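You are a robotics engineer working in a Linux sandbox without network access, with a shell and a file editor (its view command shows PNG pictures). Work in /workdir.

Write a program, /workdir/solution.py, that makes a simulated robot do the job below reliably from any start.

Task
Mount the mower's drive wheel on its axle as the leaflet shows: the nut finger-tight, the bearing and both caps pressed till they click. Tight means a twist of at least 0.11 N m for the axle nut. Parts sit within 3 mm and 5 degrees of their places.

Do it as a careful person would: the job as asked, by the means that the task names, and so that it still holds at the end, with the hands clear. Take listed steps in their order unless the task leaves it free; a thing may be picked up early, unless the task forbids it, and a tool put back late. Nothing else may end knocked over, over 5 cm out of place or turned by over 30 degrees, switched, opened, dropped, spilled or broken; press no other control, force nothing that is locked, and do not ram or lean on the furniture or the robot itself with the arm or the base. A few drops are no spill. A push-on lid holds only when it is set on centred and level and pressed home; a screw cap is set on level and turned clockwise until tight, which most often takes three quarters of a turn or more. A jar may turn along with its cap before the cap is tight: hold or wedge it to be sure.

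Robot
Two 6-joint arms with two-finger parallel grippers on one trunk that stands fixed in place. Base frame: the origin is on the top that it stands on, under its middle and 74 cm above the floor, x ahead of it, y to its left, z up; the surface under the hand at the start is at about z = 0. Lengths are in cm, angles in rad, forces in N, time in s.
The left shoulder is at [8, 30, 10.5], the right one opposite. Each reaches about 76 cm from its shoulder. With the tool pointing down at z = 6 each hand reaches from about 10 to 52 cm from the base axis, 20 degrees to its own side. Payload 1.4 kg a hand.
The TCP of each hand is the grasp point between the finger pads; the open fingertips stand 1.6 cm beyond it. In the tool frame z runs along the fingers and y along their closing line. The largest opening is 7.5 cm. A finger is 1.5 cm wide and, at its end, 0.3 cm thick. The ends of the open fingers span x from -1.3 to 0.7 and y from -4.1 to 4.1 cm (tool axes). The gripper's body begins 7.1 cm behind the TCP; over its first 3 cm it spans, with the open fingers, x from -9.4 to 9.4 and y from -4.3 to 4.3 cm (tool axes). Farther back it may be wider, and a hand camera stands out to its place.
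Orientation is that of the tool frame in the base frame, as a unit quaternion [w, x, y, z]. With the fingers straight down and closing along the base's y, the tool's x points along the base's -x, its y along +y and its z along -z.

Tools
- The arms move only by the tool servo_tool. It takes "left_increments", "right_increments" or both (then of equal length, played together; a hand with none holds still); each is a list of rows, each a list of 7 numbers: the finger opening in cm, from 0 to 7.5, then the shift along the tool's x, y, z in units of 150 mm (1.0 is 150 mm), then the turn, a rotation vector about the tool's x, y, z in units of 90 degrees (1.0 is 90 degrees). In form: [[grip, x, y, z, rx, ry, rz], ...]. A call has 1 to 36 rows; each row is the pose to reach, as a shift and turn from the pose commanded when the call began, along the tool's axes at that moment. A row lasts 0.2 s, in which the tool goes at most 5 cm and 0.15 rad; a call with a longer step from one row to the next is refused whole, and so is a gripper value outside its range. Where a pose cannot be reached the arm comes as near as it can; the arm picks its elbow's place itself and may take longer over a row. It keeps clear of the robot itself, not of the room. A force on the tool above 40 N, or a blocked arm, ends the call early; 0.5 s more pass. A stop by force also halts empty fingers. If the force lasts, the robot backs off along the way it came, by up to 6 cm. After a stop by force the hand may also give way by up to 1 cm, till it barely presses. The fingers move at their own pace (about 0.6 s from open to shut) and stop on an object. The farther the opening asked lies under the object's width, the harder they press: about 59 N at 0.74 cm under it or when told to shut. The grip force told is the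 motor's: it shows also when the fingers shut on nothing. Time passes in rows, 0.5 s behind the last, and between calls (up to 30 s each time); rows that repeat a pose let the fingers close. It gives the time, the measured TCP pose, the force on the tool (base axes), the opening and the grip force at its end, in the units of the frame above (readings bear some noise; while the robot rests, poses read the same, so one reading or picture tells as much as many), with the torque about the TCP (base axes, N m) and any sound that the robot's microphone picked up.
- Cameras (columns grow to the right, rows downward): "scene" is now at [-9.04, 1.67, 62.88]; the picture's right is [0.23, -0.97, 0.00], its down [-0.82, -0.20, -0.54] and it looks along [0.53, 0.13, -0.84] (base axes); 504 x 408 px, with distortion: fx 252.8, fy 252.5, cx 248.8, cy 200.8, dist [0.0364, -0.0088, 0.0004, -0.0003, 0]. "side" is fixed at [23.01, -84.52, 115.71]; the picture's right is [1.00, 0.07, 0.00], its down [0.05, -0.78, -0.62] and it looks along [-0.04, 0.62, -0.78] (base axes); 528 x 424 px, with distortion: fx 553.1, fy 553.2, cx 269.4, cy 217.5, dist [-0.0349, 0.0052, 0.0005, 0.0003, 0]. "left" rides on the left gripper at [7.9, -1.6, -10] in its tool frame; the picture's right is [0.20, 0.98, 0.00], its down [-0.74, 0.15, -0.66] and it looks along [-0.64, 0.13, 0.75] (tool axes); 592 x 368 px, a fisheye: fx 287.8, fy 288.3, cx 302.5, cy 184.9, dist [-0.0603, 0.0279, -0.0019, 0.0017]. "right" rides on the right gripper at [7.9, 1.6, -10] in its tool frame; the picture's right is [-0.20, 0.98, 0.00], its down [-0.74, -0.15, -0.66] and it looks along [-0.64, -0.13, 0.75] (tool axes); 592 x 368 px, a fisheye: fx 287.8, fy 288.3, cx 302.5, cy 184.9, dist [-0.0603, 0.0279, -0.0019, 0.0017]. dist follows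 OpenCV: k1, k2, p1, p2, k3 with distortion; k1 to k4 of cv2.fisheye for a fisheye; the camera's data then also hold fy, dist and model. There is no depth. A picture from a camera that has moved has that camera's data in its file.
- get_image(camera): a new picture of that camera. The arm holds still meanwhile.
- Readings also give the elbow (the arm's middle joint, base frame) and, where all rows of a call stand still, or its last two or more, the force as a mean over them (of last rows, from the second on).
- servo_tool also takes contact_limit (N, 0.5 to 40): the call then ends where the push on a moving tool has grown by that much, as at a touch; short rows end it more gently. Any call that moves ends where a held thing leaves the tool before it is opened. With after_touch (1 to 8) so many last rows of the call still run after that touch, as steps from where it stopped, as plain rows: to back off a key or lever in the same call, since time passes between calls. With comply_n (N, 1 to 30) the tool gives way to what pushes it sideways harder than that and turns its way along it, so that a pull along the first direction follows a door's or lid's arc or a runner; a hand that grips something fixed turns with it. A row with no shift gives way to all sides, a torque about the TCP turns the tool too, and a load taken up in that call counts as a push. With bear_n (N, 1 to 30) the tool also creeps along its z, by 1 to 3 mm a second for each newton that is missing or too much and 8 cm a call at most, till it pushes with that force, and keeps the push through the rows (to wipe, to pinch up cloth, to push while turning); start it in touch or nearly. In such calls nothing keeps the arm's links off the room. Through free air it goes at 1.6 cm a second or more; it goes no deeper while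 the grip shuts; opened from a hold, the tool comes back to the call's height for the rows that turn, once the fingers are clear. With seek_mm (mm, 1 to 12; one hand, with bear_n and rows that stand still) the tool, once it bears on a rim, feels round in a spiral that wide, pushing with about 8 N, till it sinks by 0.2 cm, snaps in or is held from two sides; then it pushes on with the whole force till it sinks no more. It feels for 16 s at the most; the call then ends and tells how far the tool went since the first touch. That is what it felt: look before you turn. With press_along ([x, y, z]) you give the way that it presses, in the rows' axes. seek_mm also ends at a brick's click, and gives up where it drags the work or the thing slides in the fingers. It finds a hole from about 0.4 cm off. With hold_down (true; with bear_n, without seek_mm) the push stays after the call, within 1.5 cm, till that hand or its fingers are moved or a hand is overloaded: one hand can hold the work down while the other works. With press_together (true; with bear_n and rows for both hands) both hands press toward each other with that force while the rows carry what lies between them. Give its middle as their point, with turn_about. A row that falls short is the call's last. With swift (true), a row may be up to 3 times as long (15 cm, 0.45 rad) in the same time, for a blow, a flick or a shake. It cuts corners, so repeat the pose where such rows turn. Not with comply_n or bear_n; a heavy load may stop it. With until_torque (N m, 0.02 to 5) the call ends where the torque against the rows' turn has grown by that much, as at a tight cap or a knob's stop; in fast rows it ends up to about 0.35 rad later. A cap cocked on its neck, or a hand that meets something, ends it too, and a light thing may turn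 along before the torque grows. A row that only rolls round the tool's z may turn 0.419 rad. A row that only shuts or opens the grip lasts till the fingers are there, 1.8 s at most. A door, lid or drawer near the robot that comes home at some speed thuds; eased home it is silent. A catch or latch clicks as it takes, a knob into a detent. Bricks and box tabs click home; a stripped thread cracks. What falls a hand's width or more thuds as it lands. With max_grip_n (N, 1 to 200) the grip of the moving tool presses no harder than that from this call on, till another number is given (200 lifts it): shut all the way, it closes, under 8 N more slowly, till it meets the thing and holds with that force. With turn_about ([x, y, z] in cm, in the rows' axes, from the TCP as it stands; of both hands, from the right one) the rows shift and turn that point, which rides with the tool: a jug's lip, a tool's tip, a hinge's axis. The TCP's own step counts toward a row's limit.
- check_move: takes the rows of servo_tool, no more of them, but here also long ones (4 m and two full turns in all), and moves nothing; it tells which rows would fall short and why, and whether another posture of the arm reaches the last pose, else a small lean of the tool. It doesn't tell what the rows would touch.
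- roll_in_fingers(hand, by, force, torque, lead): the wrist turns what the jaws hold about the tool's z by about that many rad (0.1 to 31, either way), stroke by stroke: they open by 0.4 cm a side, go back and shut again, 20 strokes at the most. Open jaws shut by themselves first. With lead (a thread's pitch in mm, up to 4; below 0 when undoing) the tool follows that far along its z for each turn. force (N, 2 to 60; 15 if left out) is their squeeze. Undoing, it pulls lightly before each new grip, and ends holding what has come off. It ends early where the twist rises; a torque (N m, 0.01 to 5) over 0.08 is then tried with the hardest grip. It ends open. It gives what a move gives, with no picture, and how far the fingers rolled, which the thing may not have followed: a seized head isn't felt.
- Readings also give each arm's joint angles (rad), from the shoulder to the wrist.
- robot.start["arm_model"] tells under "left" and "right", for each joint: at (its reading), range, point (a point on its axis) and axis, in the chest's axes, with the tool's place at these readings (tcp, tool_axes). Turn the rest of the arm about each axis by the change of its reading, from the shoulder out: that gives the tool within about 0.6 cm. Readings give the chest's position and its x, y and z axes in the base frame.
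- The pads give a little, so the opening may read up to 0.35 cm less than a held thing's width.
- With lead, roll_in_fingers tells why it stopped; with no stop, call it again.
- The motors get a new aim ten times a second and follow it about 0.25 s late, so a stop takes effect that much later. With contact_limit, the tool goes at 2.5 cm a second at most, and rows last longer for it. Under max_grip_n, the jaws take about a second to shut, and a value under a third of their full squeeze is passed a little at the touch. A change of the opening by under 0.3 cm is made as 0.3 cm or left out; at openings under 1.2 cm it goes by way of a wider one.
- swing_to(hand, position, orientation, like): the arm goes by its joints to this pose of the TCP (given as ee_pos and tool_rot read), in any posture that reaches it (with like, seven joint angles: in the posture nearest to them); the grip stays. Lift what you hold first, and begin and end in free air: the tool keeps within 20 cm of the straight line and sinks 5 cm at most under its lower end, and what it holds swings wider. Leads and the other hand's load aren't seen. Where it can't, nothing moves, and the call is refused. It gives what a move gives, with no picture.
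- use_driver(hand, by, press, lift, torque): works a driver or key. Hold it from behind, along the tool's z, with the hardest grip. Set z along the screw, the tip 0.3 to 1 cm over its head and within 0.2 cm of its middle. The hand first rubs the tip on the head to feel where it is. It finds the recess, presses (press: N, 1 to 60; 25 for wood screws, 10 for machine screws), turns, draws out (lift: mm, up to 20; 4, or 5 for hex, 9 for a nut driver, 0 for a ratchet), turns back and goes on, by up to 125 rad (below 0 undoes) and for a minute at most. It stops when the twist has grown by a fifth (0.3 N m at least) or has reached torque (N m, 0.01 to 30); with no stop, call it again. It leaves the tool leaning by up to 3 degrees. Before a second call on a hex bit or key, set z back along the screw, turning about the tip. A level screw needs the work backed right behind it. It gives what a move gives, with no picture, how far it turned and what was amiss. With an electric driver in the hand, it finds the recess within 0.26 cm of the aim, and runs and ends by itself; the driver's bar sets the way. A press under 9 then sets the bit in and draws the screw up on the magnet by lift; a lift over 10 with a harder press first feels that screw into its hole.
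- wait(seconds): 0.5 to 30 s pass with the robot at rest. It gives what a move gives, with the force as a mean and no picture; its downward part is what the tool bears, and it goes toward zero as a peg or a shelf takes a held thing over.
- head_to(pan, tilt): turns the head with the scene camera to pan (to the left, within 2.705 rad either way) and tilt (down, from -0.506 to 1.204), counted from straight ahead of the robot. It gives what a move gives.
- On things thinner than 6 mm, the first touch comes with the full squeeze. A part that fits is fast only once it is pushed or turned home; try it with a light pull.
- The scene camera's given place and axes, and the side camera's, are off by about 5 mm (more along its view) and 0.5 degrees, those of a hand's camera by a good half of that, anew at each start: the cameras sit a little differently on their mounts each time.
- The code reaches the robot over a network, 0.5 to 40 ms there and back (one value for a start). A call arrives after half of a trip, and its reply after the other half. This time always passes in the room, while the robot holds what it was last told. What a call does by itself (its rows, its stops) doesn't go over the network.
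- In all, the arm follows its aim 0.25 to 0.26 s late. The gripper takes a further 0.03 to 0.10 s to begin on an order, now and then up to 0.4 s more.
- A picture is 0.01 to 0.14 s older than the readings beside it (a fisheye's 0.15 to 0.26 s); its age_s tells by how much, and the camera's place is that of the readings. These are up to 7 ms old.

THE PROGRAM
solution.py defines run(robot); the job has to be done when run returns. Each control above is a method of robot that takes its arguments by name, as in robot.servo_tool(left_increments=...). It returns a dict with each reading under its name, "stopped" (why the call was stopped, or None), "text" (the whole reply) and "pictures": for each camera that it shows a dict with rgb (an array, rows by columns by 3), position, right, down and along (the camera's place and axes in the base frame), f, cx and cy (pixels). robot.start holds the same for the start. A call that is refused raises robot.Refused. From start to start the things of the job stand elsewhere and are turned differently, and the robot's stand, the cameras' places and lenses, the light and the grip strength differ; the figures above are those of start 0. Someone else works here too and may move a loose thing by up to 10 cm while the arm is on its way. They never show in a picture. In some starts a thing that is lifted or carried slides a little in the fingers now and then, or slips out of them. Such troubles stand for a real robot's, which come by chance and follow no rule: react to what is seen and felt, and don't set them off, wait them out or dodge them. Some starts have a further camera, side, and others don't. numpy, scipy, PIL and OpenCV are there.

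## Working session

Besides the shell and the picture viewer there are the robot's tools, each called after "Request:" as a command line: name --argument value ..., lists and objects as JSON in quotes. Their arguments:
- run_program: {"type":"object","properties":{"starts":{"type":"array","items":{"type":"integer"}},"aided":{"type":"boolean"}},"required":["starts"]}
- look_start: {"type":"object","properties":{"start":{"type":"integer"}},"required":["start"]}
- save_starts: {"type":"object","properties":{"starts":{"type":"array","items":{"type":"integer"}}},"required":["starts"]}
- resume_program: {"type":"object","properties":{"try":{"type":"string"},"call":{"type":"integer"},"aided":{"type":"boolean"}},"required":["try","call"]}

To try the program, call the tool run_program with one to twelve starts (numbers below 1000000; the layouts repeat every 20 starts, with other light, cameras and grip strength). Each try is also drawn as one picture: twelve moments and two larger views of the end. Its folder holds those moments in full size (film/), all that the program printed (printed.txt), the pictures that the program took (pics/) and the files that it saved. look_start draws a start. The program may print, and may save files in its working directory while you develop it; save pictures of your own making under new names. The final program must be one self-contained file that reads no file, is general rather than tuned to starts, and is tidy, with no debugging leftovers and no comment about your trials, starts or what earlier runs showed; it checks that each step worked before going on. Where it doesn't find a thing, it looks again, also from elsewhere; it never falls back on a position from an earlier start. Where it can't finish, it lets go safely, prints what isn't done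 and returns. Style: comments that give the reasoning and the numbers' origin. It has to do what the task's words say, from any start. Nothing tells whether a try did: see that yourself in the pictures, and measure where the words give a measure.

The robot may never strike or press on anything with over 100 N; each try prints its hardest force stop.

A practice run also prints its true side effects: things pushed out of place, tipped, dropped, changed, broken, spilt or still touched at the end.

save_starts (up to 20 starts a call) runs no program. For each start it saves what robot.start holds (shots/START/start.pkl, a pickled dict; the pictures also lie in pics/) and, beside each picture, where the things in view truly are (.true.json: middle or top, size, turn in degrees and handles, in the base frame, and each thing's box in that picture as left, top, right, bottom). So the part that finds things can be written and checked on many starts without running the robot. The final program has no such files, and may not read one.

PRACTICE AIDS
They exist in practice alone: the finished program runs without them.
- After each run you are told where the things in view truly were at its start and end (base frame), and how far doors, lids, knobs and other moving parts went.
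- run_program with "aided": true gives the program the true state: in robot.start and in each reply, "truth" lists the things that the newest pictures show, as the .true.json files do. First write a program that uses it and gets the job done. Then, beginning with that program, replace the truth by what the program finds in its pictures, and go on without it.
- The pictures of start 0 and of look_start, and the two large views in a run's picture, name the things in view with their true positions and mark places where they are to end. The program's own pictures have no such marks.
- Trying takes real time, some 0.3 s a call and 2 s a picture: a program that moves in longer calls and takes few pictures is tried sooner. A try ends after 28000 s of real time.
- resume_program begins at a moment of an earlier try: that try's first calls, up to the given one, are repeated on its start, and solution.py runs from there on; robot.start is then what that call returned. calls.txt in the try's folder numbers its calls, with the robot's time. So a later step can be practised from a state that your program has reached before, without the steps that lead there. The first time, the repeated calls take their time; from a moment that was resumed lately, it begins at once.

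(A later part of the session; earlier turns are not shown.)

Request:
run_program --starts '[1059,1072,1044,1045,1046,1047,1048,1049,1050,1051,1053,1054]'

```text
start 1059: the program ran to its end; ended at 1174 s after 761 calls; force stops 0; side effects: none; picture: runs/050_start1059/film.png
truly, at the start (base frame, cm): dust shield middle [31.2, -10.9, 0.8], turned -60.0 degrees; pinion gear middle [17.4, 0.5, 0.7], turned 73.0 degrees; drive wheel middle [26.4, 45.4, 2.2], turned 130.0 degrees; pinion cap middle [32.9, 4.7, 0.5], turned 175.0 degrees; wheel bearing middle [0.9, -9.8, 0.6], turned 141.0 degrees; axle nut middle [8.9, -5.5, 0.6], turned -29.0 degrees; hub cap middle [34.2, -29.0, 1.5], turned -150.0 degrees; wheel leaflet middle [54.7, 15.3, 13.3], turned -92.0 degrees; hank of rope middle [59.0, -33.0, 4.4], turned -84.0 degrees; carburetor middle [30.7, -49.5, 2.6], turned -102.0 degrees; insulator block middle [20.7, -49.3, 0.7], turned -82.0 degrees; spacer plate middle [33.5, -60.0, 1.6], turned -90.0 degrees; carburetor gasket middle [27.0, -60.0, 1.5], turned -90.0 degrees; gasket stand middle [27.0, -60.0, 0.7], turned -90.0 degrees; port gasket middle [20.5, -60.0, 1.5], turned -90.0 degrees; paint can middle [56.0, 64.0, 7.9], turned -70.0 degrees
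truly, at the end (base frame, cm): dust shield middle [21.6, 16.1, 3.1], turned -90.0 degrees; pinion gear middle [26.5, 16.0, 3.3], turned 137.0 degrees; drive wheel middle [21.5, 16.0, 4.9], turned 42.0 degrees; pinion cap middle [26.5, 16.0, 4.5], turned 146.0 degrees; wheel bearing middle [21.5, 16.0, 6.7], turned 6.0 degrees; axle nut middle [21.5, 16.0, 8.0], turned 158.0 degrees; hub cap middle [21.5, 16.0, 7.6], turned -60.0 degrees; insulator block middle [20.7, -49.3, 0.7], turned -82.0 degrees; port gasket middle [20.5, -60.0, 1.5], turned -90.0 degrees; carburetor gasket middle [27.0, -60.0, 1.5], turned -90.0 degrees; carburetor middle [30.7, -49.5, 2.6], turned -102.0 degrees; gasket stand middle [27.0, -60.0, 0.7], turned -90.0 degrees; spacer plate middle [33.5, -60.0, 1.6], turned -90.0 degrees
Trouble: the wheel bearing is not to be made out where it was seen
Trouble: the left arm was stopped: stopped in row 6 (left hand): the held thing left the tool; the commanded pose is now the measured one
Trouble: the dust shield does not slide on
Trouble: the drive wheel is not to be made out where it was seen
Trouble: swing_to was refused: it found no way there; nothing moved
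The drive wheel is mounted.

start 1072: the program ran to its end; ended at 1056 s after 688 calls; force stops 0; side effects: none; picture: runs/050_start1072/film.png
truly, at the start (base frame, cm): dust shield middle [33.1, -43.4, 0.8], turned 94.0 degrees; pinion gear middle [36.2, -28.5, 0.7], turned 23.0 degrees; drive wheel middle [22.4, 5.1, 2.2], turned -124.0 degrees; pinion cap middle [20.0, -28.1, 0.5], turned 73.0 degrees; wheel bearing middle [25.1, -24.9, 0.6], turned -153.0 degrees; axle nut middle [15.7, -60.9, 0.6], turned -33.0 degrees; hub cap middle [57.1, -54.0, 1.5], turned -47.0 degrees; paint can middle [66.0, 34.0, 7.9], turned -70.0 degrees; wheel leaflet middle [57.6, -3.9, 13.3], turned -71.0 degrees
truly, at the end (base frame, cm): dust shield middle [31.5, -14.0, 3.1], turned -90.0 degrees; pinion gear middle [36.5, -14.0, 3.3], turned 39.0 degrees; drive wheel middle [31.5, -14.0, 4.9], turned -153.0 degrees; pinion cap middle [36.5, -14.0, 4.5], turned 153.0 degrees; wheel bearing middle [31.5, -14.0, 6.7], turned -175.0 degrees; axle nut middle [31.5, -14.0, 8.0], turned 171.0 degrees; hub cap middle [31.5, -14.0, 7.6], turned 13.0 degrees; insulator block middle [30.7, -79.3, 0.7], turned -82.0 degrees; paint can middle [66.0, 34.0, 7.9], turned -70.0 degrees; carburetor middle [40.7, -79.5, 2.6], turned -102.0 degrees
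Trouble: the pinion gear is not to be made out where it was seen
Trouble: the right arm was stopped: stopped in row 7 (right hand): the held thing left the tool; the commanded pose is now the measured one
The drive wheel is mounted.

start 1044: the program ran to its end; ended at 851 s after 511 calls; force stops 0; side effects: none; picture: runs/050_start1044/film.png
truly, at the start (base frame, cm): dust shield middle [43.7, -1.6, 0.8], turned 40.0 degrees; pinion gear middle [19.5, 14.0, 0.7], turned 169.0 degrees; drive wheel middle [31.8, 61.1, 2.2], turned -48.0 degrees; pinion cap middle [20.7, -13.1, 0.5], turned 139.0 degrees; wheel bearing middle [25.9, -2.0, 0.6], turned 148.0 degrees; axle nut middle [30.5, -17.5, 0.6], turned -115.0 degrees; hub cap middle [36.2, -24.4, 1.5], turned -92.0 degrees; carburetor middle [40.7, -39.5, 2.6], turned -102.0 degrees; insulator block middle [30.7, -39.3, 0.7], turned -82.0 degrees; carburetor gasket middle [37.0, -50.0, 1.5], turned -90.0 degrees; spacer plate middle [43.5, -50.0, 1.6], turned -90.0 degrees; gasket stand middle [37.0, -50.0, 0.7], turned -90.0 degrees; port gasket middle [30.5, -50.0, 1.5], turned -90.0 degrees; wheel leaflet middle [65.8, 26.6, 13.3], turned -89.0 degrees; hank of rope middle [69.0, -23.0, 4.4], turned -84.0 degrees
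truly, at the end (base frame, cm): dust shield middle [31.5, 26.0, 3.1], turned -90.0 degrees; pinion gear middle [36.5, 26.0, 3.3], turned -143.0 degrees; drive wheel middle [31.5, 26.0, 4.9], turned -108.0 degrees; pinion cap middle [36.5, 26.0, 4.5], turned -157.0 degrees; wheel bearing middle [31.5, 26.0, 6.7], turned 138.0 degrees; hub cap middle [31.5, 26.0, 7.6], turned 38.0 degrees; port gasket middle [30.5, -50.0, 1.5], turned -90.0 degrees; insulator block middle [30.7, -39.3, 0.7], turned -82.0 degrees; carburetor gasket middle [37.0, -50.0, 1.5], turned -90.0 degrees; gasket stand middle [37.0, -50.0, 0.7], turned -90.0 degrees; carburetor middle [40.7, -39.5, 2.6], turned -102.0 degrees; spacer plate middle [43.5, -50.0, 1.6], turned -90.0 degrees; air cleaner base middle [30.5, -87.0, 0.6], turned -86.0 degrees
The drive wheel is mounted.

start 1045: the program ran to its end; ended at 947 s after 579 calls; force stops 0; side effects: none; picture: runs/050_start1045/film.png
truly, at the start (base frame, cm): dust shield middle [31.3, -6.4, 0.8], turned -162.0 degrees; pinion gear middle [41.5, -23.3, 0.7], turned 51.0 degrees; drive wheel middle [27.1, 45.3, 2.2], turned 66.0 degrees; pinion cap middle [45.3, -2.5, 0.5], turned 154.0 degrees; wheel bearing middle [19.6, -22.3, 0.6], turned 59.0 degrees; axle nut middle [12.5, 12.1, 0.6], turned -138.0 degrees; hub cap middle [12.4, -5.3, 1.5], turned 59.0 degrees; carburetor middle [35.7, -49.5, 2.6], turned -102.0 degrees; wheel leaflet middle [60.2, 13.8, 13.3], turned -89.0 degrees; hank of rope middle [64.0, -33.0, 4.4], turned -84.0 degrees; insulator block middle [25.7, -49.3, 0.7], turned -82.0 degrees; spacer plate middle [38.5, -60.0, 1.6], turned -90.0 degrees; carburetor gasket middle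 [32.0, -60.0, 1.5], turned -90.0 degrees; gasket stand middle [32.0, -60.0, 0.7], turned -90.0 degrees; port gasket middle [25.5, -60.0, 1.5], turned -90.0 degrees; paint can middle [61.0, 64.0, 7.9], turned -70.0 degrees
truly, at the end (base frame, cm): dust shield middle [26.5, 16.0, 3.1], turned -90.0 degrees; drive wheel middle [26.5, 16.0, 4.9], turned 6.0 degrees; pinion cap middle [31.5, 16.0, 4.5], turned 24.0 degrees; wheel bearing middle [26.5, 16.0, 6.7], turned 69.0 degrees; axle nut middle [26.5, 16.0, 8.0], turned 48.0 degrees; hub cap middle [26.5, 16.0, 7.6], turned 80.0 degrees; insulator block middle [25.7, -49.3, 0.7], turned -82.0 degrees; port gasket middle [25.5, -60.0, 1.5], turned -90.0 degrees; carburetor gasket middle [32.0, -60.0, 1.5], turned -90.0 degrees; gasket stand middle [32.0, -60.0, 0.7], turned -90.0 degrees; carburetor middle [35.7, -49.5, 2.6], turned -102.0 degrees; spacer plate middle [38.5, -60.0, 1.6], turned -90.0 degrees
The drive wheel is mounted.

start 1046: the program ran to its end; ended at 900 s after 546 calls; force stops 0; side effects: none; picture: runs/050_start1046/film.png
truly, at the start (base frame, cm): dust shield middle [41.5, -11.1, 0.8], turned -157.0 degrees; pinion gear middle [47.4, 11.3, 0.7], turned -16.0 degrees; drive wheel middle [30.3, 38.0, 2.2], turned -166.0 degrees; pinion cap middle [49.5, 18.4, 0.5], turned -132.0 degrees; wheel bearing middle [28.2, -31.2, 0.6], turned -169.0 degrees; axle nut middle [20.1, -1.3, 0.6], turned -131.0 degrees; hub cap middle [48.8, -28.6, 1.5], turned -95.0 degrees; carburetor middle [40.7, -49.5, 2.6], turned -102.0 degrees; insulator block middle [30.7, -49.3, 0.7], turned -82.0 degrees; hank of rope middle [69.0, -33.0, 4.4], turned -84.0 degrees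; carburetor gasket middle [37.0, -60.0, 1.5], turned -90.0 degrees; wheel leaflet middle [66.3, 10.2, 13.3], turned -91.0 degrees; spacer plate middle [43.5, -60.0, 1.6], turned -90.0 degrees; gasket stand middle [37.0, -60.0, 0.7], turned -90.0 degrees; port gasket middle [30.5, -60.0, 1.5], turned -90.0 degrees; paint can middle [66.0, 64.0, 7.9], turned -70.0 degrees
truly, at the end (base frame, cm): dust shield middle [31.5, 16.1, 3.1], turned -91.0 degrees; pinion gear middle [36.5, 16.0, 3.3], turned -18.0 degrees; drive wheel middle [31.5, 16.0, 4.9], turned 155.0 degrees; pinion cap middle [36.5, 16.0, 4.5], turned -61.0 degrees; wheel bearing middle [31.5, 16.0, 6.7], turned -49.0 degrees; axle nut middle [31.5, 16.0, 8.0], turned -10.0 degrees; hub cap middle [31.5, 16.0, 7.6], turned 15.0 degrees; insulator block middle [30.7, -49.3, 0.7], turned -82.0 degrees; port gasket middle [30.5, -60.0, 1.5], turned -90.0 degrees; carburetor gasket middle [37.0, -60.0, 1.5], turned -90.0 degrees; gasket stand middle [37.0, -60.0, 0.7], turned -90.0 degrees; carburetor middle [40.7, -49.5, 2.6], turned -102.0 degrees; spacer plate middle [43.5, -60.0, 1.6], turned -90.0 degrees
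Trouble: the pinion gear is not to be made out where it was seen
The drive wheel is mounted.

start 1047: the program ran to its end; ended at 895 s after 537 calls; force stops 0; side effects: none; picture: runs/050_start1047/film.png
truly, at the start (base frame, cm): dust shield middle [41.7, -9.4, 0.8], turned -178.0 degrees; pinion gear middle [27.8, -18.7, 0.7], turned 88.0 degrees; drive wheel middle [29.7, 48.0, 2.2], turned 3.0 degrees; pinion cap middle [37.9, 9.9, 0.5], turned 178.0 degrees; wheel bearing middle [20.7, 17.8, 0.6], turned -111.0 degrees; axle nut middle [25.7, -11.7, 0.6], turned 103.0 degrees; hub cap middle [28.2, 2.7, 1.5], turned 162.0 degrees; carburetor middle [40.7, -39.5, 2.6], turned -102.0 degrees; insulator block middle [30.7, -39.3, 0.7], turned -82.0 degrees; carburetor gasket middle [37.0, -50.0, 1.5], turned -90.0 degrees; spacer plate middle [43.5, -50.0, 1.6], turned -90.0 degrees; gasket stand middle [37.0, -50.0, 0.7], turned -90.0 degrees; port gasket middle [30.5, -50.0, 1.5], turned -90.0 degrees; wheel leaflet middle [62.8, 16.0, 13.3], turned -85.0 degrees; hank of rope middle [69.0, -23.0, 4.4], turned -84.0 degrees
truly, at the end (base frame, cm): dust shield middle [31.5, 26.0, 3.1], turned -90.0 degrees; pinion gear middle [36.5, 26.0, 3.3], turned -177.0 degrees; drive wheel middle [31.5, 26.0, 4.9], turned -47.0 degrees; pinion cap middle [36.5, 26.0, 4.5], turned -135.0 degrees; wheel bearing middle [31.5, 26.0, 6.7], turned -81.0 degrees; axle nut middle [31.5, 26.0, 8.0], turned 4.0 degrees; hub cap middle [31.5, 26.0, 7.6], turned -158.0 degrees; port gasket middle [30.5, -50.0, 1.5], turned -90.0 degrees; insulator block middle [30.7, -39.3, 0.7], turned -82.0 degrees; carburetor gasket middle [37.0, -50.0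, 1.5], turned -90.0 degrees; gasket stand middle [37.0, -50.0, 0.7], turned -90.0 degrees; carburetor middle [40.7, -39.5, 2.6], turned -102.0 degrees; spacer plate middle [43.5, -50.0, 1.6], turned -90.0 degrees
The drive wheel is mounted.

start 1048: the program ran to its end; ended at 978 s after 596 calls; force stops 0; side effects: none; picture: runs/050_start1048/film.png
truly, at the start (base frame, cm): dust shield middle [33.5, -13.2, 0.8], turned 166.0 degrees; pinion gear middle [54.6, -5.5, 0.7], turned 16.0 degrees; drive wheel middle [34.6, 37.3, 2.2], turned 56.0 degrees; pinion cap middle [25.1, -33.0, 0.5], turned 144.0 degrees; wheel bearing middle [33.7, -1.4, 0.6], turned 179.0 degrees; axle nut middle [45.6, 2.5, 0.6], turned -28.0 degrees; hub cap middle [47.2, -37.8, 1.5], turned -122.0 degrees; carburetor middle [40.7, -49.5, 2.6], turned -102.0 degrees; wheel leaflet middle [63.5, 21.0, 13.3], turned -93.0 degrees; insulator block middle [30.7, -49.3, 0.7], turned -82.0 degrees; hank of rope middle [69.0, -33.0, 4.4], turned -84.0 degrees; carburetor gasket middle [37.0, -60.0, 1.5], turned -90.0 degrees; spacer plate middle [43.5, -60.0, 1.6], turned -90.0 degrees; gasket stand middle [37.0, -60.0, 0.7], turned -90.0 degrees; port gasket middle [30.5, -60.0, 1.5], turned -90.0 degrees; paint can middle [66.0, 64.0, 7.9], turned -70.0 degrees
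truly, at the end (base frame, cm): dust shield middle [31.5, 16.0, 3.1], turned -89.0 degrees; pinion gear middle [36.5, 16.0, 3.3], turned 91.0 degrees; drive wheel middle [31.5, 16.0, 4.9], turned 16.0 degrees; pinion cap middle [36.5, 16.0, 4.5], turned -66.0 degrees; wheel bearing middle [31.5, 16.0, 6.7], turned 148.0 degrees; axle nut middle [31.5, 16.0, 8.0], turned 168.0 degrees; hub cap middle [31.5, 16.0, 7.6], turned -2.0 degrees; insulator block middle [30.7, -49.3, 0.7], turned -82.0 degrees; port gasket middle [30.5, -60.0, 1.5], turned -90.0 degrees; carburetor gasket middle [37.0, -60.0, 1.5], turned -90.0 degrees; gasket stand middle [37.0, -60.0, 0.7], turned -90.0 degrees; carburetor middle [40.7, -49.5, 2.6], turned -102.0 degrees; spacer plate middle [43.5, -60.0, 1.6], turned -90.0 degrees
Trouble: the pinion gear is not to be made out where it was seen
The drive wheel is mounted.

start 1049: the program ran to its end; ended at 966 s after 636 calls; force stops 0; side effects: none; picture: runs/050_start1049/film.png
truly, at the start (base frame, cm): dust shield middle [26.6, -16.3, 0.8], turned -78.0 degrees; pinion gear middle [40.4, 19.8, 0.7], turned 141.0 degrees; drive wheel middle [60.5, 22.1, 2.2], turned 26.0 degrees; pinion cap middle [23.4, 14.4, 0.5], turned -80.0 degrees; wheel bearing middle [11.0, -19.6, 0.6], turned 51.0 degrees; axle nut middle [17.5, -35.0, 0.6], turned -149.0 degrees; hub cap middle [12.3, 16.8, 1.5], turned -40.0 degrees; hank of rope middle [25.5, -50.9, 4.4], turned -129.0 degrees; wheel leaflet middle [62.5, -10.5, 13.3], turned -136.0 degrees; carburetor middle [-6.2, -42.6, 2.6], turned -147.0 degrees
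truly, at the end (base frame, cm): dust shield middle [33.6, 10.2, 3.1], turned -133.0 degrees; pinion gear middle [37.1, 6.7, 3.3], turned 13.0 degrees; drive wheel middle [33.6, 10.3, 4.9], turned 22.0 degrees; pinion cap middle [37.1, 6.7, 4.5], turned -85.0 degrees; wheel bearing middle [33.6, 10.3, 6.7], turned 115.0 degrees; hub cap middle [33.6, 10.3, 7.6], turned -75.0 degrees; hank of rope middle [25.5, -50.9, 4.4], turned -129.0 degrees; carburetor middle [-6.2, -42.6, 2.6], turned -147.0 degrees; spacer plate middle [-11.6, -52.0, 1.6], turned -135.0 degrees; insulator block middle [-13.2, -35.4, 0.7], turned -127.0 degrees; carburetor gasket middle [-16.2, -47.4, 1.5], turned -135.0 degrees; gasket stand middle [-16.3, -47.4, 0.7], turned -135.0 degrees; port gasket middle [-20.8, -42.8, 1.5], turned -135.0 degrees
Trouble: the drive wheel is no longer under the hand
The drive wheel is mounted.

start 1050: the program ran to its end; ended at 1026 s after 625 calls; force stops 0; side effects: none; picture: runs/050_start1050/film.png
truly, at the start (base frame, cm): dust shield middle [37.5, -6.7, 0.8], turned 58.0 degrees; pinion gear middle [18.6, -24.1, 0.7], turned 74.0 degrees; drive wheel middle [26.9, 46.3, 2.2], turned -77.0 degrees; pinion cap middle [11.4, 4.5, 0.5], turned 59.0 degrees; wheel bearing middle [18.1, 7.2, 0.6], turned -29.0 degrees; axle nut middle [8.0, -12.7, 0.6], turned -72.0 degrees; hub cap middle [33.3, -21.7, 1.5], turned 78.0 degrees; carburetor middle [35.7, -49.5, 2.6], turned -102.0 degrees; wheel leaflet middle [59.8, 15.5, 13.3], turned -87.0 degrees; hank of rope middle [64.0, -33.0, 4.4], turned -84.0 degrees; insulator block middle [25.7, -49.3, 0.7], turned -82.0 degrees; spacer plate middle [38.5, -60.0, 1.6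], turned -90.0 degrees; carburetor gasket middle [32.0, -60.0, 1.5], turned -90.0 degrees; gasket stand middle [32.0, -60.0, 0.7], turned -90.0 degrees; port gasket middle [25.5, -60.0, 1.5], turned -90.0 degrees; paint can middle [61.0, 64.0, 7.9], turned -70.0 degrees
truly, at the end (base frame, cm): dust shield middle [26.6, 16.1, 3.1], turned -90.0 degrees; pinion gear middle [31.5, 16.0, 3.3], turned 106.0 degrees; drive wheel middle [26.5, 16.0, 4.9], turned -137.0 degrees; pinion cap middle [31.5, 16.0, 4.5], turned 59.0 degrees; wheel bearing middle [26.5, 16.0, 6.7], turned -59.0 degrees; axle nut middle [26.5, 16.0, 8.0], turned -10.0 degrees; hub cap middle [26.5, 16.0, 7.6], turned 168.0 degrees; insulator block middle [25.7, -49.3, 0.7], turned -82.0 degrees; port gasket middle [25.5, -60.0, 1.5], turned -90.0 degrees; carburetor gasket middle [32.0, -60.0, 1.5], turned -90.0 degrees; gasket stand middle [32.0, -60.0, 0.7], turned -90.0 degrees; carburetor middle [35.7, -49.5, 2.6], turned -102.0 degrees; spacer plate middle [38.5, -60.0, 1.6], turned -90.0 degrees
Trouble: the left arm was stopped: stopped in row 5 (left hand): the held thing left the tool; the commanded pose is now the measured one
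The drive wheel is mounted.

start 1051: the program ran to its end; ended at 937 s after 573 calls; force stops 0; side effects: none; picture: runs/050_start1051/film.png
truly, at the start (base frame, cm): dust shield middle [34.7, -5.1, 0.8], turned -37.0 degrees; pinion gear middle [19.3, 7.9, 0.7], turned 12.0 degrees; drive wheel middle [34.6, 46.5, 2.2], turned -20.0 degrees; pinion cap middle [14.1, -14.6, 0.5], turned -89.0 degrees; wheel bearing middle [45.9, 22.1, 0.6], turned 89.0 degrees; axle nut middle [37.4, -31.9, 0.6], turned 123.0 degrees; hub cap middle [23.7, -23.1, 1.5], turned 162.0 degrees; carburetor middle [35.7, -49.5, 2.6], turned -102.0 degrees; wheel leaflet middle [60.9, 14.9, 13.3], turned -91.0 degrees; hank of rope middle [64.0, -33.0, 4.4], turned -84.0 degrees; insulator block middle [25.7, -49.3, 0.7], turned -82.0 degrees; spacer plate middle [38.5, -60.0, 1.6], turned -90.0 degrees; carburetor gasket middle [32.0, -60.0, 1.5], turned -90.0 degrees; gasket stand middle [32.0, -60.0, 0.7], turned -90.0 degrees; port gasket middle [25.5, -60.0, 1.5], turned -90.0 degrees; paint can middle [61.0, 64.0, 7.9], turned -70.0 degrees
truly, at the end (base frame, cm): dust shield middle [26.5, 16.0, 3.1], turned -91.0 degrees; pinion gear middle [31.5, 16.0, 3.3], turned 11.0 degrees; drive wheel middle [26.5, 16.0, 4.9], turned -79.0 degrees; pinion cap middle [31.5, 16.0, 4.5], turned -18.0 degrees; wheel bearing middle [26.5, 16.0, 6.7], turned -43.0 degrees; axle nut middle [26.5, 16.0, 8.0], turned 51.0 degrees; hub cap middle [26.5, 16.0, 7.6], turned -18.0 degrees; insulator block middle [25.7, -49.3, 0.7], turned -82.0 degrees; port gasket middle [25.5, -60.0, 1.5], turned -90.0 degrees; carburetor gasket middle [32.0, -60.0, 1.5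], turned -90.0 degrees; gasket stand middle [32.0, -60.0, 0.7], turned -90.0 degrees; carburetor middle [35.7, -49.5, 2.6], turned -102.0 degrees; spacer plate middle [38.5, -60.0, 1.6], turned -90.0 degrees
The drive wheel is mounted.

start 1053: the program ran to its end; ended at 1062 s after 626 calls; force stops 0; side effects: none; picture: runs/050_start1053/film.png
truly, at the start (base frame, cm): dust shield middle [43.7, -13.4, 0.8], turned -14.0 degrees; pinion gear middle [18.5, -31.8, 0.7], turned 161.0 degrees; drive wheel middle [38.7, 39.6, 2.2], turned -54.0 degrees; pinion cap middle [29.0, -13.8, 0.5], turned -7.0 degrees; wheel bearing middle [34.4, -28.3, 0.6], turned 41.0 degrees; axle nut middle [26.8, -21.7, 0.6], turned 68.0 degrees; hub cap middle [41.6, -27.7, 1.5], turned 107.0 degrees; carburetor middle [40.7, -49.5, 2.6], turned -102.0 degrees; insulator block middle [30.7, -49.3, 0.7], turned -82.0 degrees; wheel leaflet middle [64.8, 16.5, 13.3], turned -89.0 degrees; hank of rope middle [69.0, -33.0, 4.4], turned -84.0 degrees; carburetor gasket middle [37.0, -60.0, 1.5], turned -90.0 degrees; spacer plate middle [43.5, -60.0, 1.6], turned -90.0 degrees; gasket stand middle [37.0, -60.0, 0.7], turned -90.0 degrees; port gasket middle [30.5, -60.0, 1.5], turned -90.0 degrees; paint can middle [66.0, 64.0, 7.9], turned -70.0 degrees
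truly, at the end (base frame, cm): dust shield middle [31.5, 16.1, 3.1], turned -91.0 degrees; pinion gear middle [36.5, 16.0, 3.3], turned -103.0 degrees; drive wheel middle [31.5, 16.0, 4.9], turned -95.0 degrees; pinion cap middle [36.5, 16.0, 4.5], turned 31.0 degrees; wheel bearing middle [31.5, 16.0, 6.7], turned -107.0 degrees; axle nut middle [31.5, 16.0, 8.0], turned -71.0 degrees; hub cap middle [31.5, 16.0, 7.6], turned -83.0 degrees; insulator block middle [30.7, -49.3, 0.7], turned -82.0 degrees; port gasket middle [30.5, -60.0, 1.5], turned -90.0 degrees; carburetor gasket middle [37.0, -60.0, 1.5], turned -90.0 degrees; gasket stand middle [37.0, -60.0, 0.7], turned -90.0 degrees; carburetor middle [40.7, -49.5, 2.6], turned -102.0 degrees; spacer plate middle [43.5, -60.0, 1.6], turned -90.0 degrees
Trouble: the right arm was stopped: stopped in row 5 (right hand): the held thing left the tool; the commanded pose is now the measured one
The drive wheel is mounted.

start 1054: the program ran to its end; ended at 1029 s after 631 calls; force stops 0; side effects: none; picture: runs/050_start1054/film.png
truly, at the start (base frame, cm): dust shield middle [53.5, -22.0, 0.8], turned -170.0 degrees; pinion gear middle [58.8, -1.7, 0.7], turned 79.0 degrees; drive wheel middle [38.7, 54.1, 2.2], turned -130.0 degrees; pinion cap middle [27.1, -0.3, 0.5], turned -2.0 degrees; wheel bearing middle [49.7, 4.7, 0.6], turned -133.0 degrees; axle nut middle [42.1, -7.7, 0.6], turned -148.0 degrees; hub cap middle [37.7, -29.5, 1.5], turned -163.0 degrees; carburetor middle [40.7, -49.5, 2.6], turned -102.0 degrees; wheel leaflet middle [64.2, 24.0, 13.3], turned -90.0 degrees; insulator block middle [30.7, -49.3, 0.7], turned -82.0 degrees; hank of rope middle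 [69.0, -33.0, 4.4], turned -84.0 degrees; carburetor gasket middle [37.0, -60.0, 1.5], turned -90.0 degrees; spacer plate middle [43.5, -60.0, 1.6], turned -90.0 degrees; gasket stand middle [37.0, -60.0, 0.7], turned -90.0 degrees; port gasket middle [30.5, -60.0, 1.5], turned -90.0 degrees; paint can middle [66.0, 64.0, 7.9], turned -70.0 degrees
truly, at the end (base frame, cm): dust shield middle [31.5, 16.1, 3.1], turned -90.0 degrees; pinion gear middle [36.5, 16.0, 3.3], turned 128.0 degrees; drive wheel middle [31.5, 16.0, 4.9], turned 170.0 degrees; pinion cap middle [36.5, 16.0, 4.5], turned 59.0 degrees; wheel bearing middle [31.5, 16.0, 6.7], turned 8.0 degrees; axle nut middle [31.5, 16.0, 8.0], turned -9.0 degrees; hub cap middle [31.5, 16.0, 7.6], turned 7.0 degrees; insulator block middle [30.7, -49.3, 0.7], turned -82.0 degrees; port gasket middle [30.5, -60.0, 1.5], turned -90.0 degrees; carburetor gasket middle [37.0, -60.0, 1.5], turned -90.0 degrees; gasket stand middle [37.0, -60.0, 0.7], turned -90.0 degrees; carburetor middle [40.7, -49.5, 2.6], turned -102.0 degrees; spacer plate middle [43.5, -60.0, 1.6], turned -90.0 degrees
Trouble: the wheel bearing is not to be made out where it was seen
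The drive wheel is mounted.
```

```bash
cd /workdir; grep -B14 -A22 "swing_to was refused" runs/050_start1059/log.txt | grep -v calibrate | cut -c1-260; echo; grep -B10 -A10 "TROUBLE" runs/050_start1049/log.txt | cut -c1-260; grep -c "SHORT" runs/050_*/log.txt; grep -h "  travel" runs/050_*/log.txt | awk '{print $5}' | sort | uniq -c
```

```text
[441 575s]   travel left 0 [[22.7, 16.7, 13.5], [11.2, 49.3, 15.0], [11.2, 49.3, 15.0]]
[443 582s] choose wheel bearing 1346 right False lean 40
[444 582s]   travel right 0 [[11.2, -49.3, 15.0], [2.7, -10.0, 12.0], [2.7, -10.0, 5.8]]
[447 592s]   fit 91 pic 85 wheel bearing: share 0.86 seen 1.00 [ 1.74 -8.93 -0.06  0.11  0.28 -0.  ]
[448 592s] choose wheel bearing 33 right False lean 24
[449 592s]    check right hand would fall short: row 10, 11, 12, 13, 14, 15, 16, 17, 18 (row 10: the arm would meet the robot's body; short by 0.2 cm and 0.087 rad; anoth
[450 592s]    check right hand would fall short: row 10, 11, 12, 13, 14, 15, 16, 17, 18 (row 10: the arm would meet the robot's body; short by 0.2 cm and 0.087 rad; anoth
[451 592s]    check right hand would fall short: row 10, 11, 12, 13, 14, 15, 16, 17, 18 (row 10: the arm would meet the robot's body; short by 0.2 cm and 0.087 rad; anoth
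[452 592s]    check right hand would fall short: row 10, 11, 12, 13, 14, 15, 16, 17, 18 (row 10: the arm would meet the robot's body; short by 0.2 cm and 0.087 rad; anoth
[453 592s]    check right hand would fall short: row 10, 11, 12, 13, 14, 15, 16, 17, 18 (row 10: the arm would meet the robot's body; short by 0.2 cm and 0.087 rad; anoth
[454 592s]    check right hand would fall short: row 4, 5, 6 (row 4: the arm would meet the robot's body; short by 0.2 cm and 0.087 rad; another posture of the arm reache
[454 592s]   travel right 0 [[2.7, -10.0, 5.8], [1.9, -9.6, 4.5], [1.9, -9.6, 4.5]]
[455 595s]    SHORT right row 6 (row 6: the arm would meet the robot's body; short by 0.1 cm and 0.07 rad)
[455 595s] TROUBLE wheel bearing swing_to was refused: it found no way there; nothing moved
[459 600s]    check right hand would fall short: row 10, 11, 12 (row 10: the arm would meet the robot's body; short by 0.3 cm and 0.0 rad; no clear posture reaches the la
[460 600s]    check right hand would fall short: row 23, 24 (row 23: the arm would meet the robot's body; short by 1.1 cm and 0.0 rad; no clear posture reaches the last p
[461 600s]    check right hand would fall short: row 23, 24 (row 23: the arm would meet the robot's body; short by 1.1 cm and 0.0 rad; no clear posture reaches the last p
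[462 600s] choose wheel bearing 37 right False lean 32
[463 600s]   travel right 0 [[2.3, -9.5, 5.8]]
[465 605s]   fit 92 pic 86 wheel bearing: share 0.91 seen 1.00 [ 1.92 -8.92 -0.04  0.05  0.08 -0.36]
[466 605s]    check right hand would fall short: row 10, 11, 12 (row 10: the arm would meet the robot's body; short by 0.3 cm and 0.0 rad; no clear posture reaches the la
[467 605s]    check right hand would fall short: row 10, 11, 12 (row 10: the arm would meet the robot's body; short by 0.3 cm and 0.0 rad; no clear posture reaches the la
[468 605s]    check right hand would fall short: row 23, 24 (row 23: the arm would meet the robot's body; short by 1.1 cm and 0.0 rad; no clear posture reaches the last p
[469 605s] choose wheel bearing 37 right False lean 32
[470 605s]   travel right 0 [[2.5, -9.5, 4.5]]
[473 610s]   settled 1 [ 0.09  0.18 -0.02  0.02  0.08 -0.11] lag [ -2.6  -0.    5.9   2.9 -11.8  -6.6]
[474 610s]   fit 93 pic 87 wheel bearing: share 0.87 seen 1.00 [ 1.94 -8.91 -0.01  0.    0.12 -0.38]
[480 617s]   settled 4 [0.11 0.03 0.12 0.19 0.02 0.14] lag [  7.4  -8.2  39.8 -33.7   4.2  16. ]
[481 618s]    call servo_tool {'max_grip_n': 200} stopped: None {}
[482 618s]   load moved [-0.11  0.05 -0.07 -0.06 -0.11 -0.  ] opening 2.96
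[482 618s]   fit 94 pic 88 held wheel bearing: share 0.84 seen 0.91 [ 1.85 -8.83 -0.01  0.07 -0.05 -0.38]
[484 620s]   load moved [-0.01  0.01 -0.   -0.11  0.06 -0.  ] opening 2.96
[484 620s]   fit 95 pic 89 held wheel bearing: share 0.85 seen 0.91 [ 1.94 -8.48  3.37 -0.39 -0.07  0.04]
[486 620s]   travel right 0 [[2.4, -9.5, 5.3], [12.0, -9.9, 15.5], [14.7, -0.9, 4.9]]

[213 265s]   seated [ 0.05 -0.   -0.07  0.    0.04 -0.  ]
[213 265s] == saved before_drive_wheel at call 213 real 414
[214 265s] choose drive wheel 19 left False lean 24
[215 265s]   travel left 0 [[34.7, 10.1, 13.5], [61.1, 22.4, 9.1], [61.1, 22.4, 9.1]]
[217 270s]   fit 63 pic 47 drive wheel: share 0.99 seen 0.93 [62.38 23.1   0.5   0.32 -0.35 -0.  ]
[217 270s] calibrate left [0.5 2.3 0.4 2.5 0.6 2.6 2.1 1.2 0.9 1.8 1.2 1.6] dq [-0.73  0.51  0.98  2.21 -0.57  1.67  0.63  0.92] foot [ 2.41 -0.1  -0.02] [ 0.3  -1.31] mount [-0.02 -0.01  0.53] last [62.333 23.037 -0.006  0.313]
[218 270s] choose drive wheel 20 left False lean 32
[219 270s]   travel left 0 [[61.5, 23.0, 8.1]]
[223 277s]   settled 1 [-0.08  0.03  0.01  0.02  0.04 -0.12] lag [ -2.2 -21.4  15.7 -16.1   7.8   0.9]
[224 277s]   fit 64 pic 48 drive wheel: share 0.31 seen 0.95 [62.18 23.52  0.3  -0.05 -0.19 -0.32]
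[224 277s] TROUBLE drive wheel the drive wheel is no longer under the hand
[229 282s]   travel left 0 [[61.3, 23.0, 11.1], [25.3, 35.2, 15.0], [25.3, 35.2, 15.0]]
[231 288s]    call head_to {'pan': 0, 'tilt': 0.95} stopped: None {}
[233 290s]    call head_to {'pan': 0.8, 'tilt': 0.95} stopped: None {}
[235 293s]    call head_to {'pan': -0.8, 'tilt': 0.95} stopped: None {}
[238 293s]   travel left 0 [[23.3, 40.0, 16.0]]
[242 296s]   travel left 0 [[26.0, 30.0, 16.0]]
[246 299s]   travel left 0 [[22.4, 18.5, 16.0]]
[250 302s]   travel left 0 [[12.8, 11.2, 16.0]]
[253 306s]   travel left 0 [[12.8, 11.2, 16.0], [25.3, 35.2, 15.0], [25.3, 35.2, 15.0]]
[256 311s]   travel right 0 [[26.0, -30.0, 16.0]]
runs/050_start1044/log.txt:0
runs/050_start1045/log.txt:0
runs/050_start1046/log.txt:0
runs/050_start1047/log.txt:0
runs/050_start1048/log.txt:0
runs/050_start1049/log.txt:0
runs/050_start1050/log.txt:0
runs/050_start1051/log.txt:0
runs/050_start1053/log.txt:0
runs/050_start1054/log.txt:0
runs/050_start1059/log.txt:1
runs/050_start1072/log.txt:0
    871 0
```

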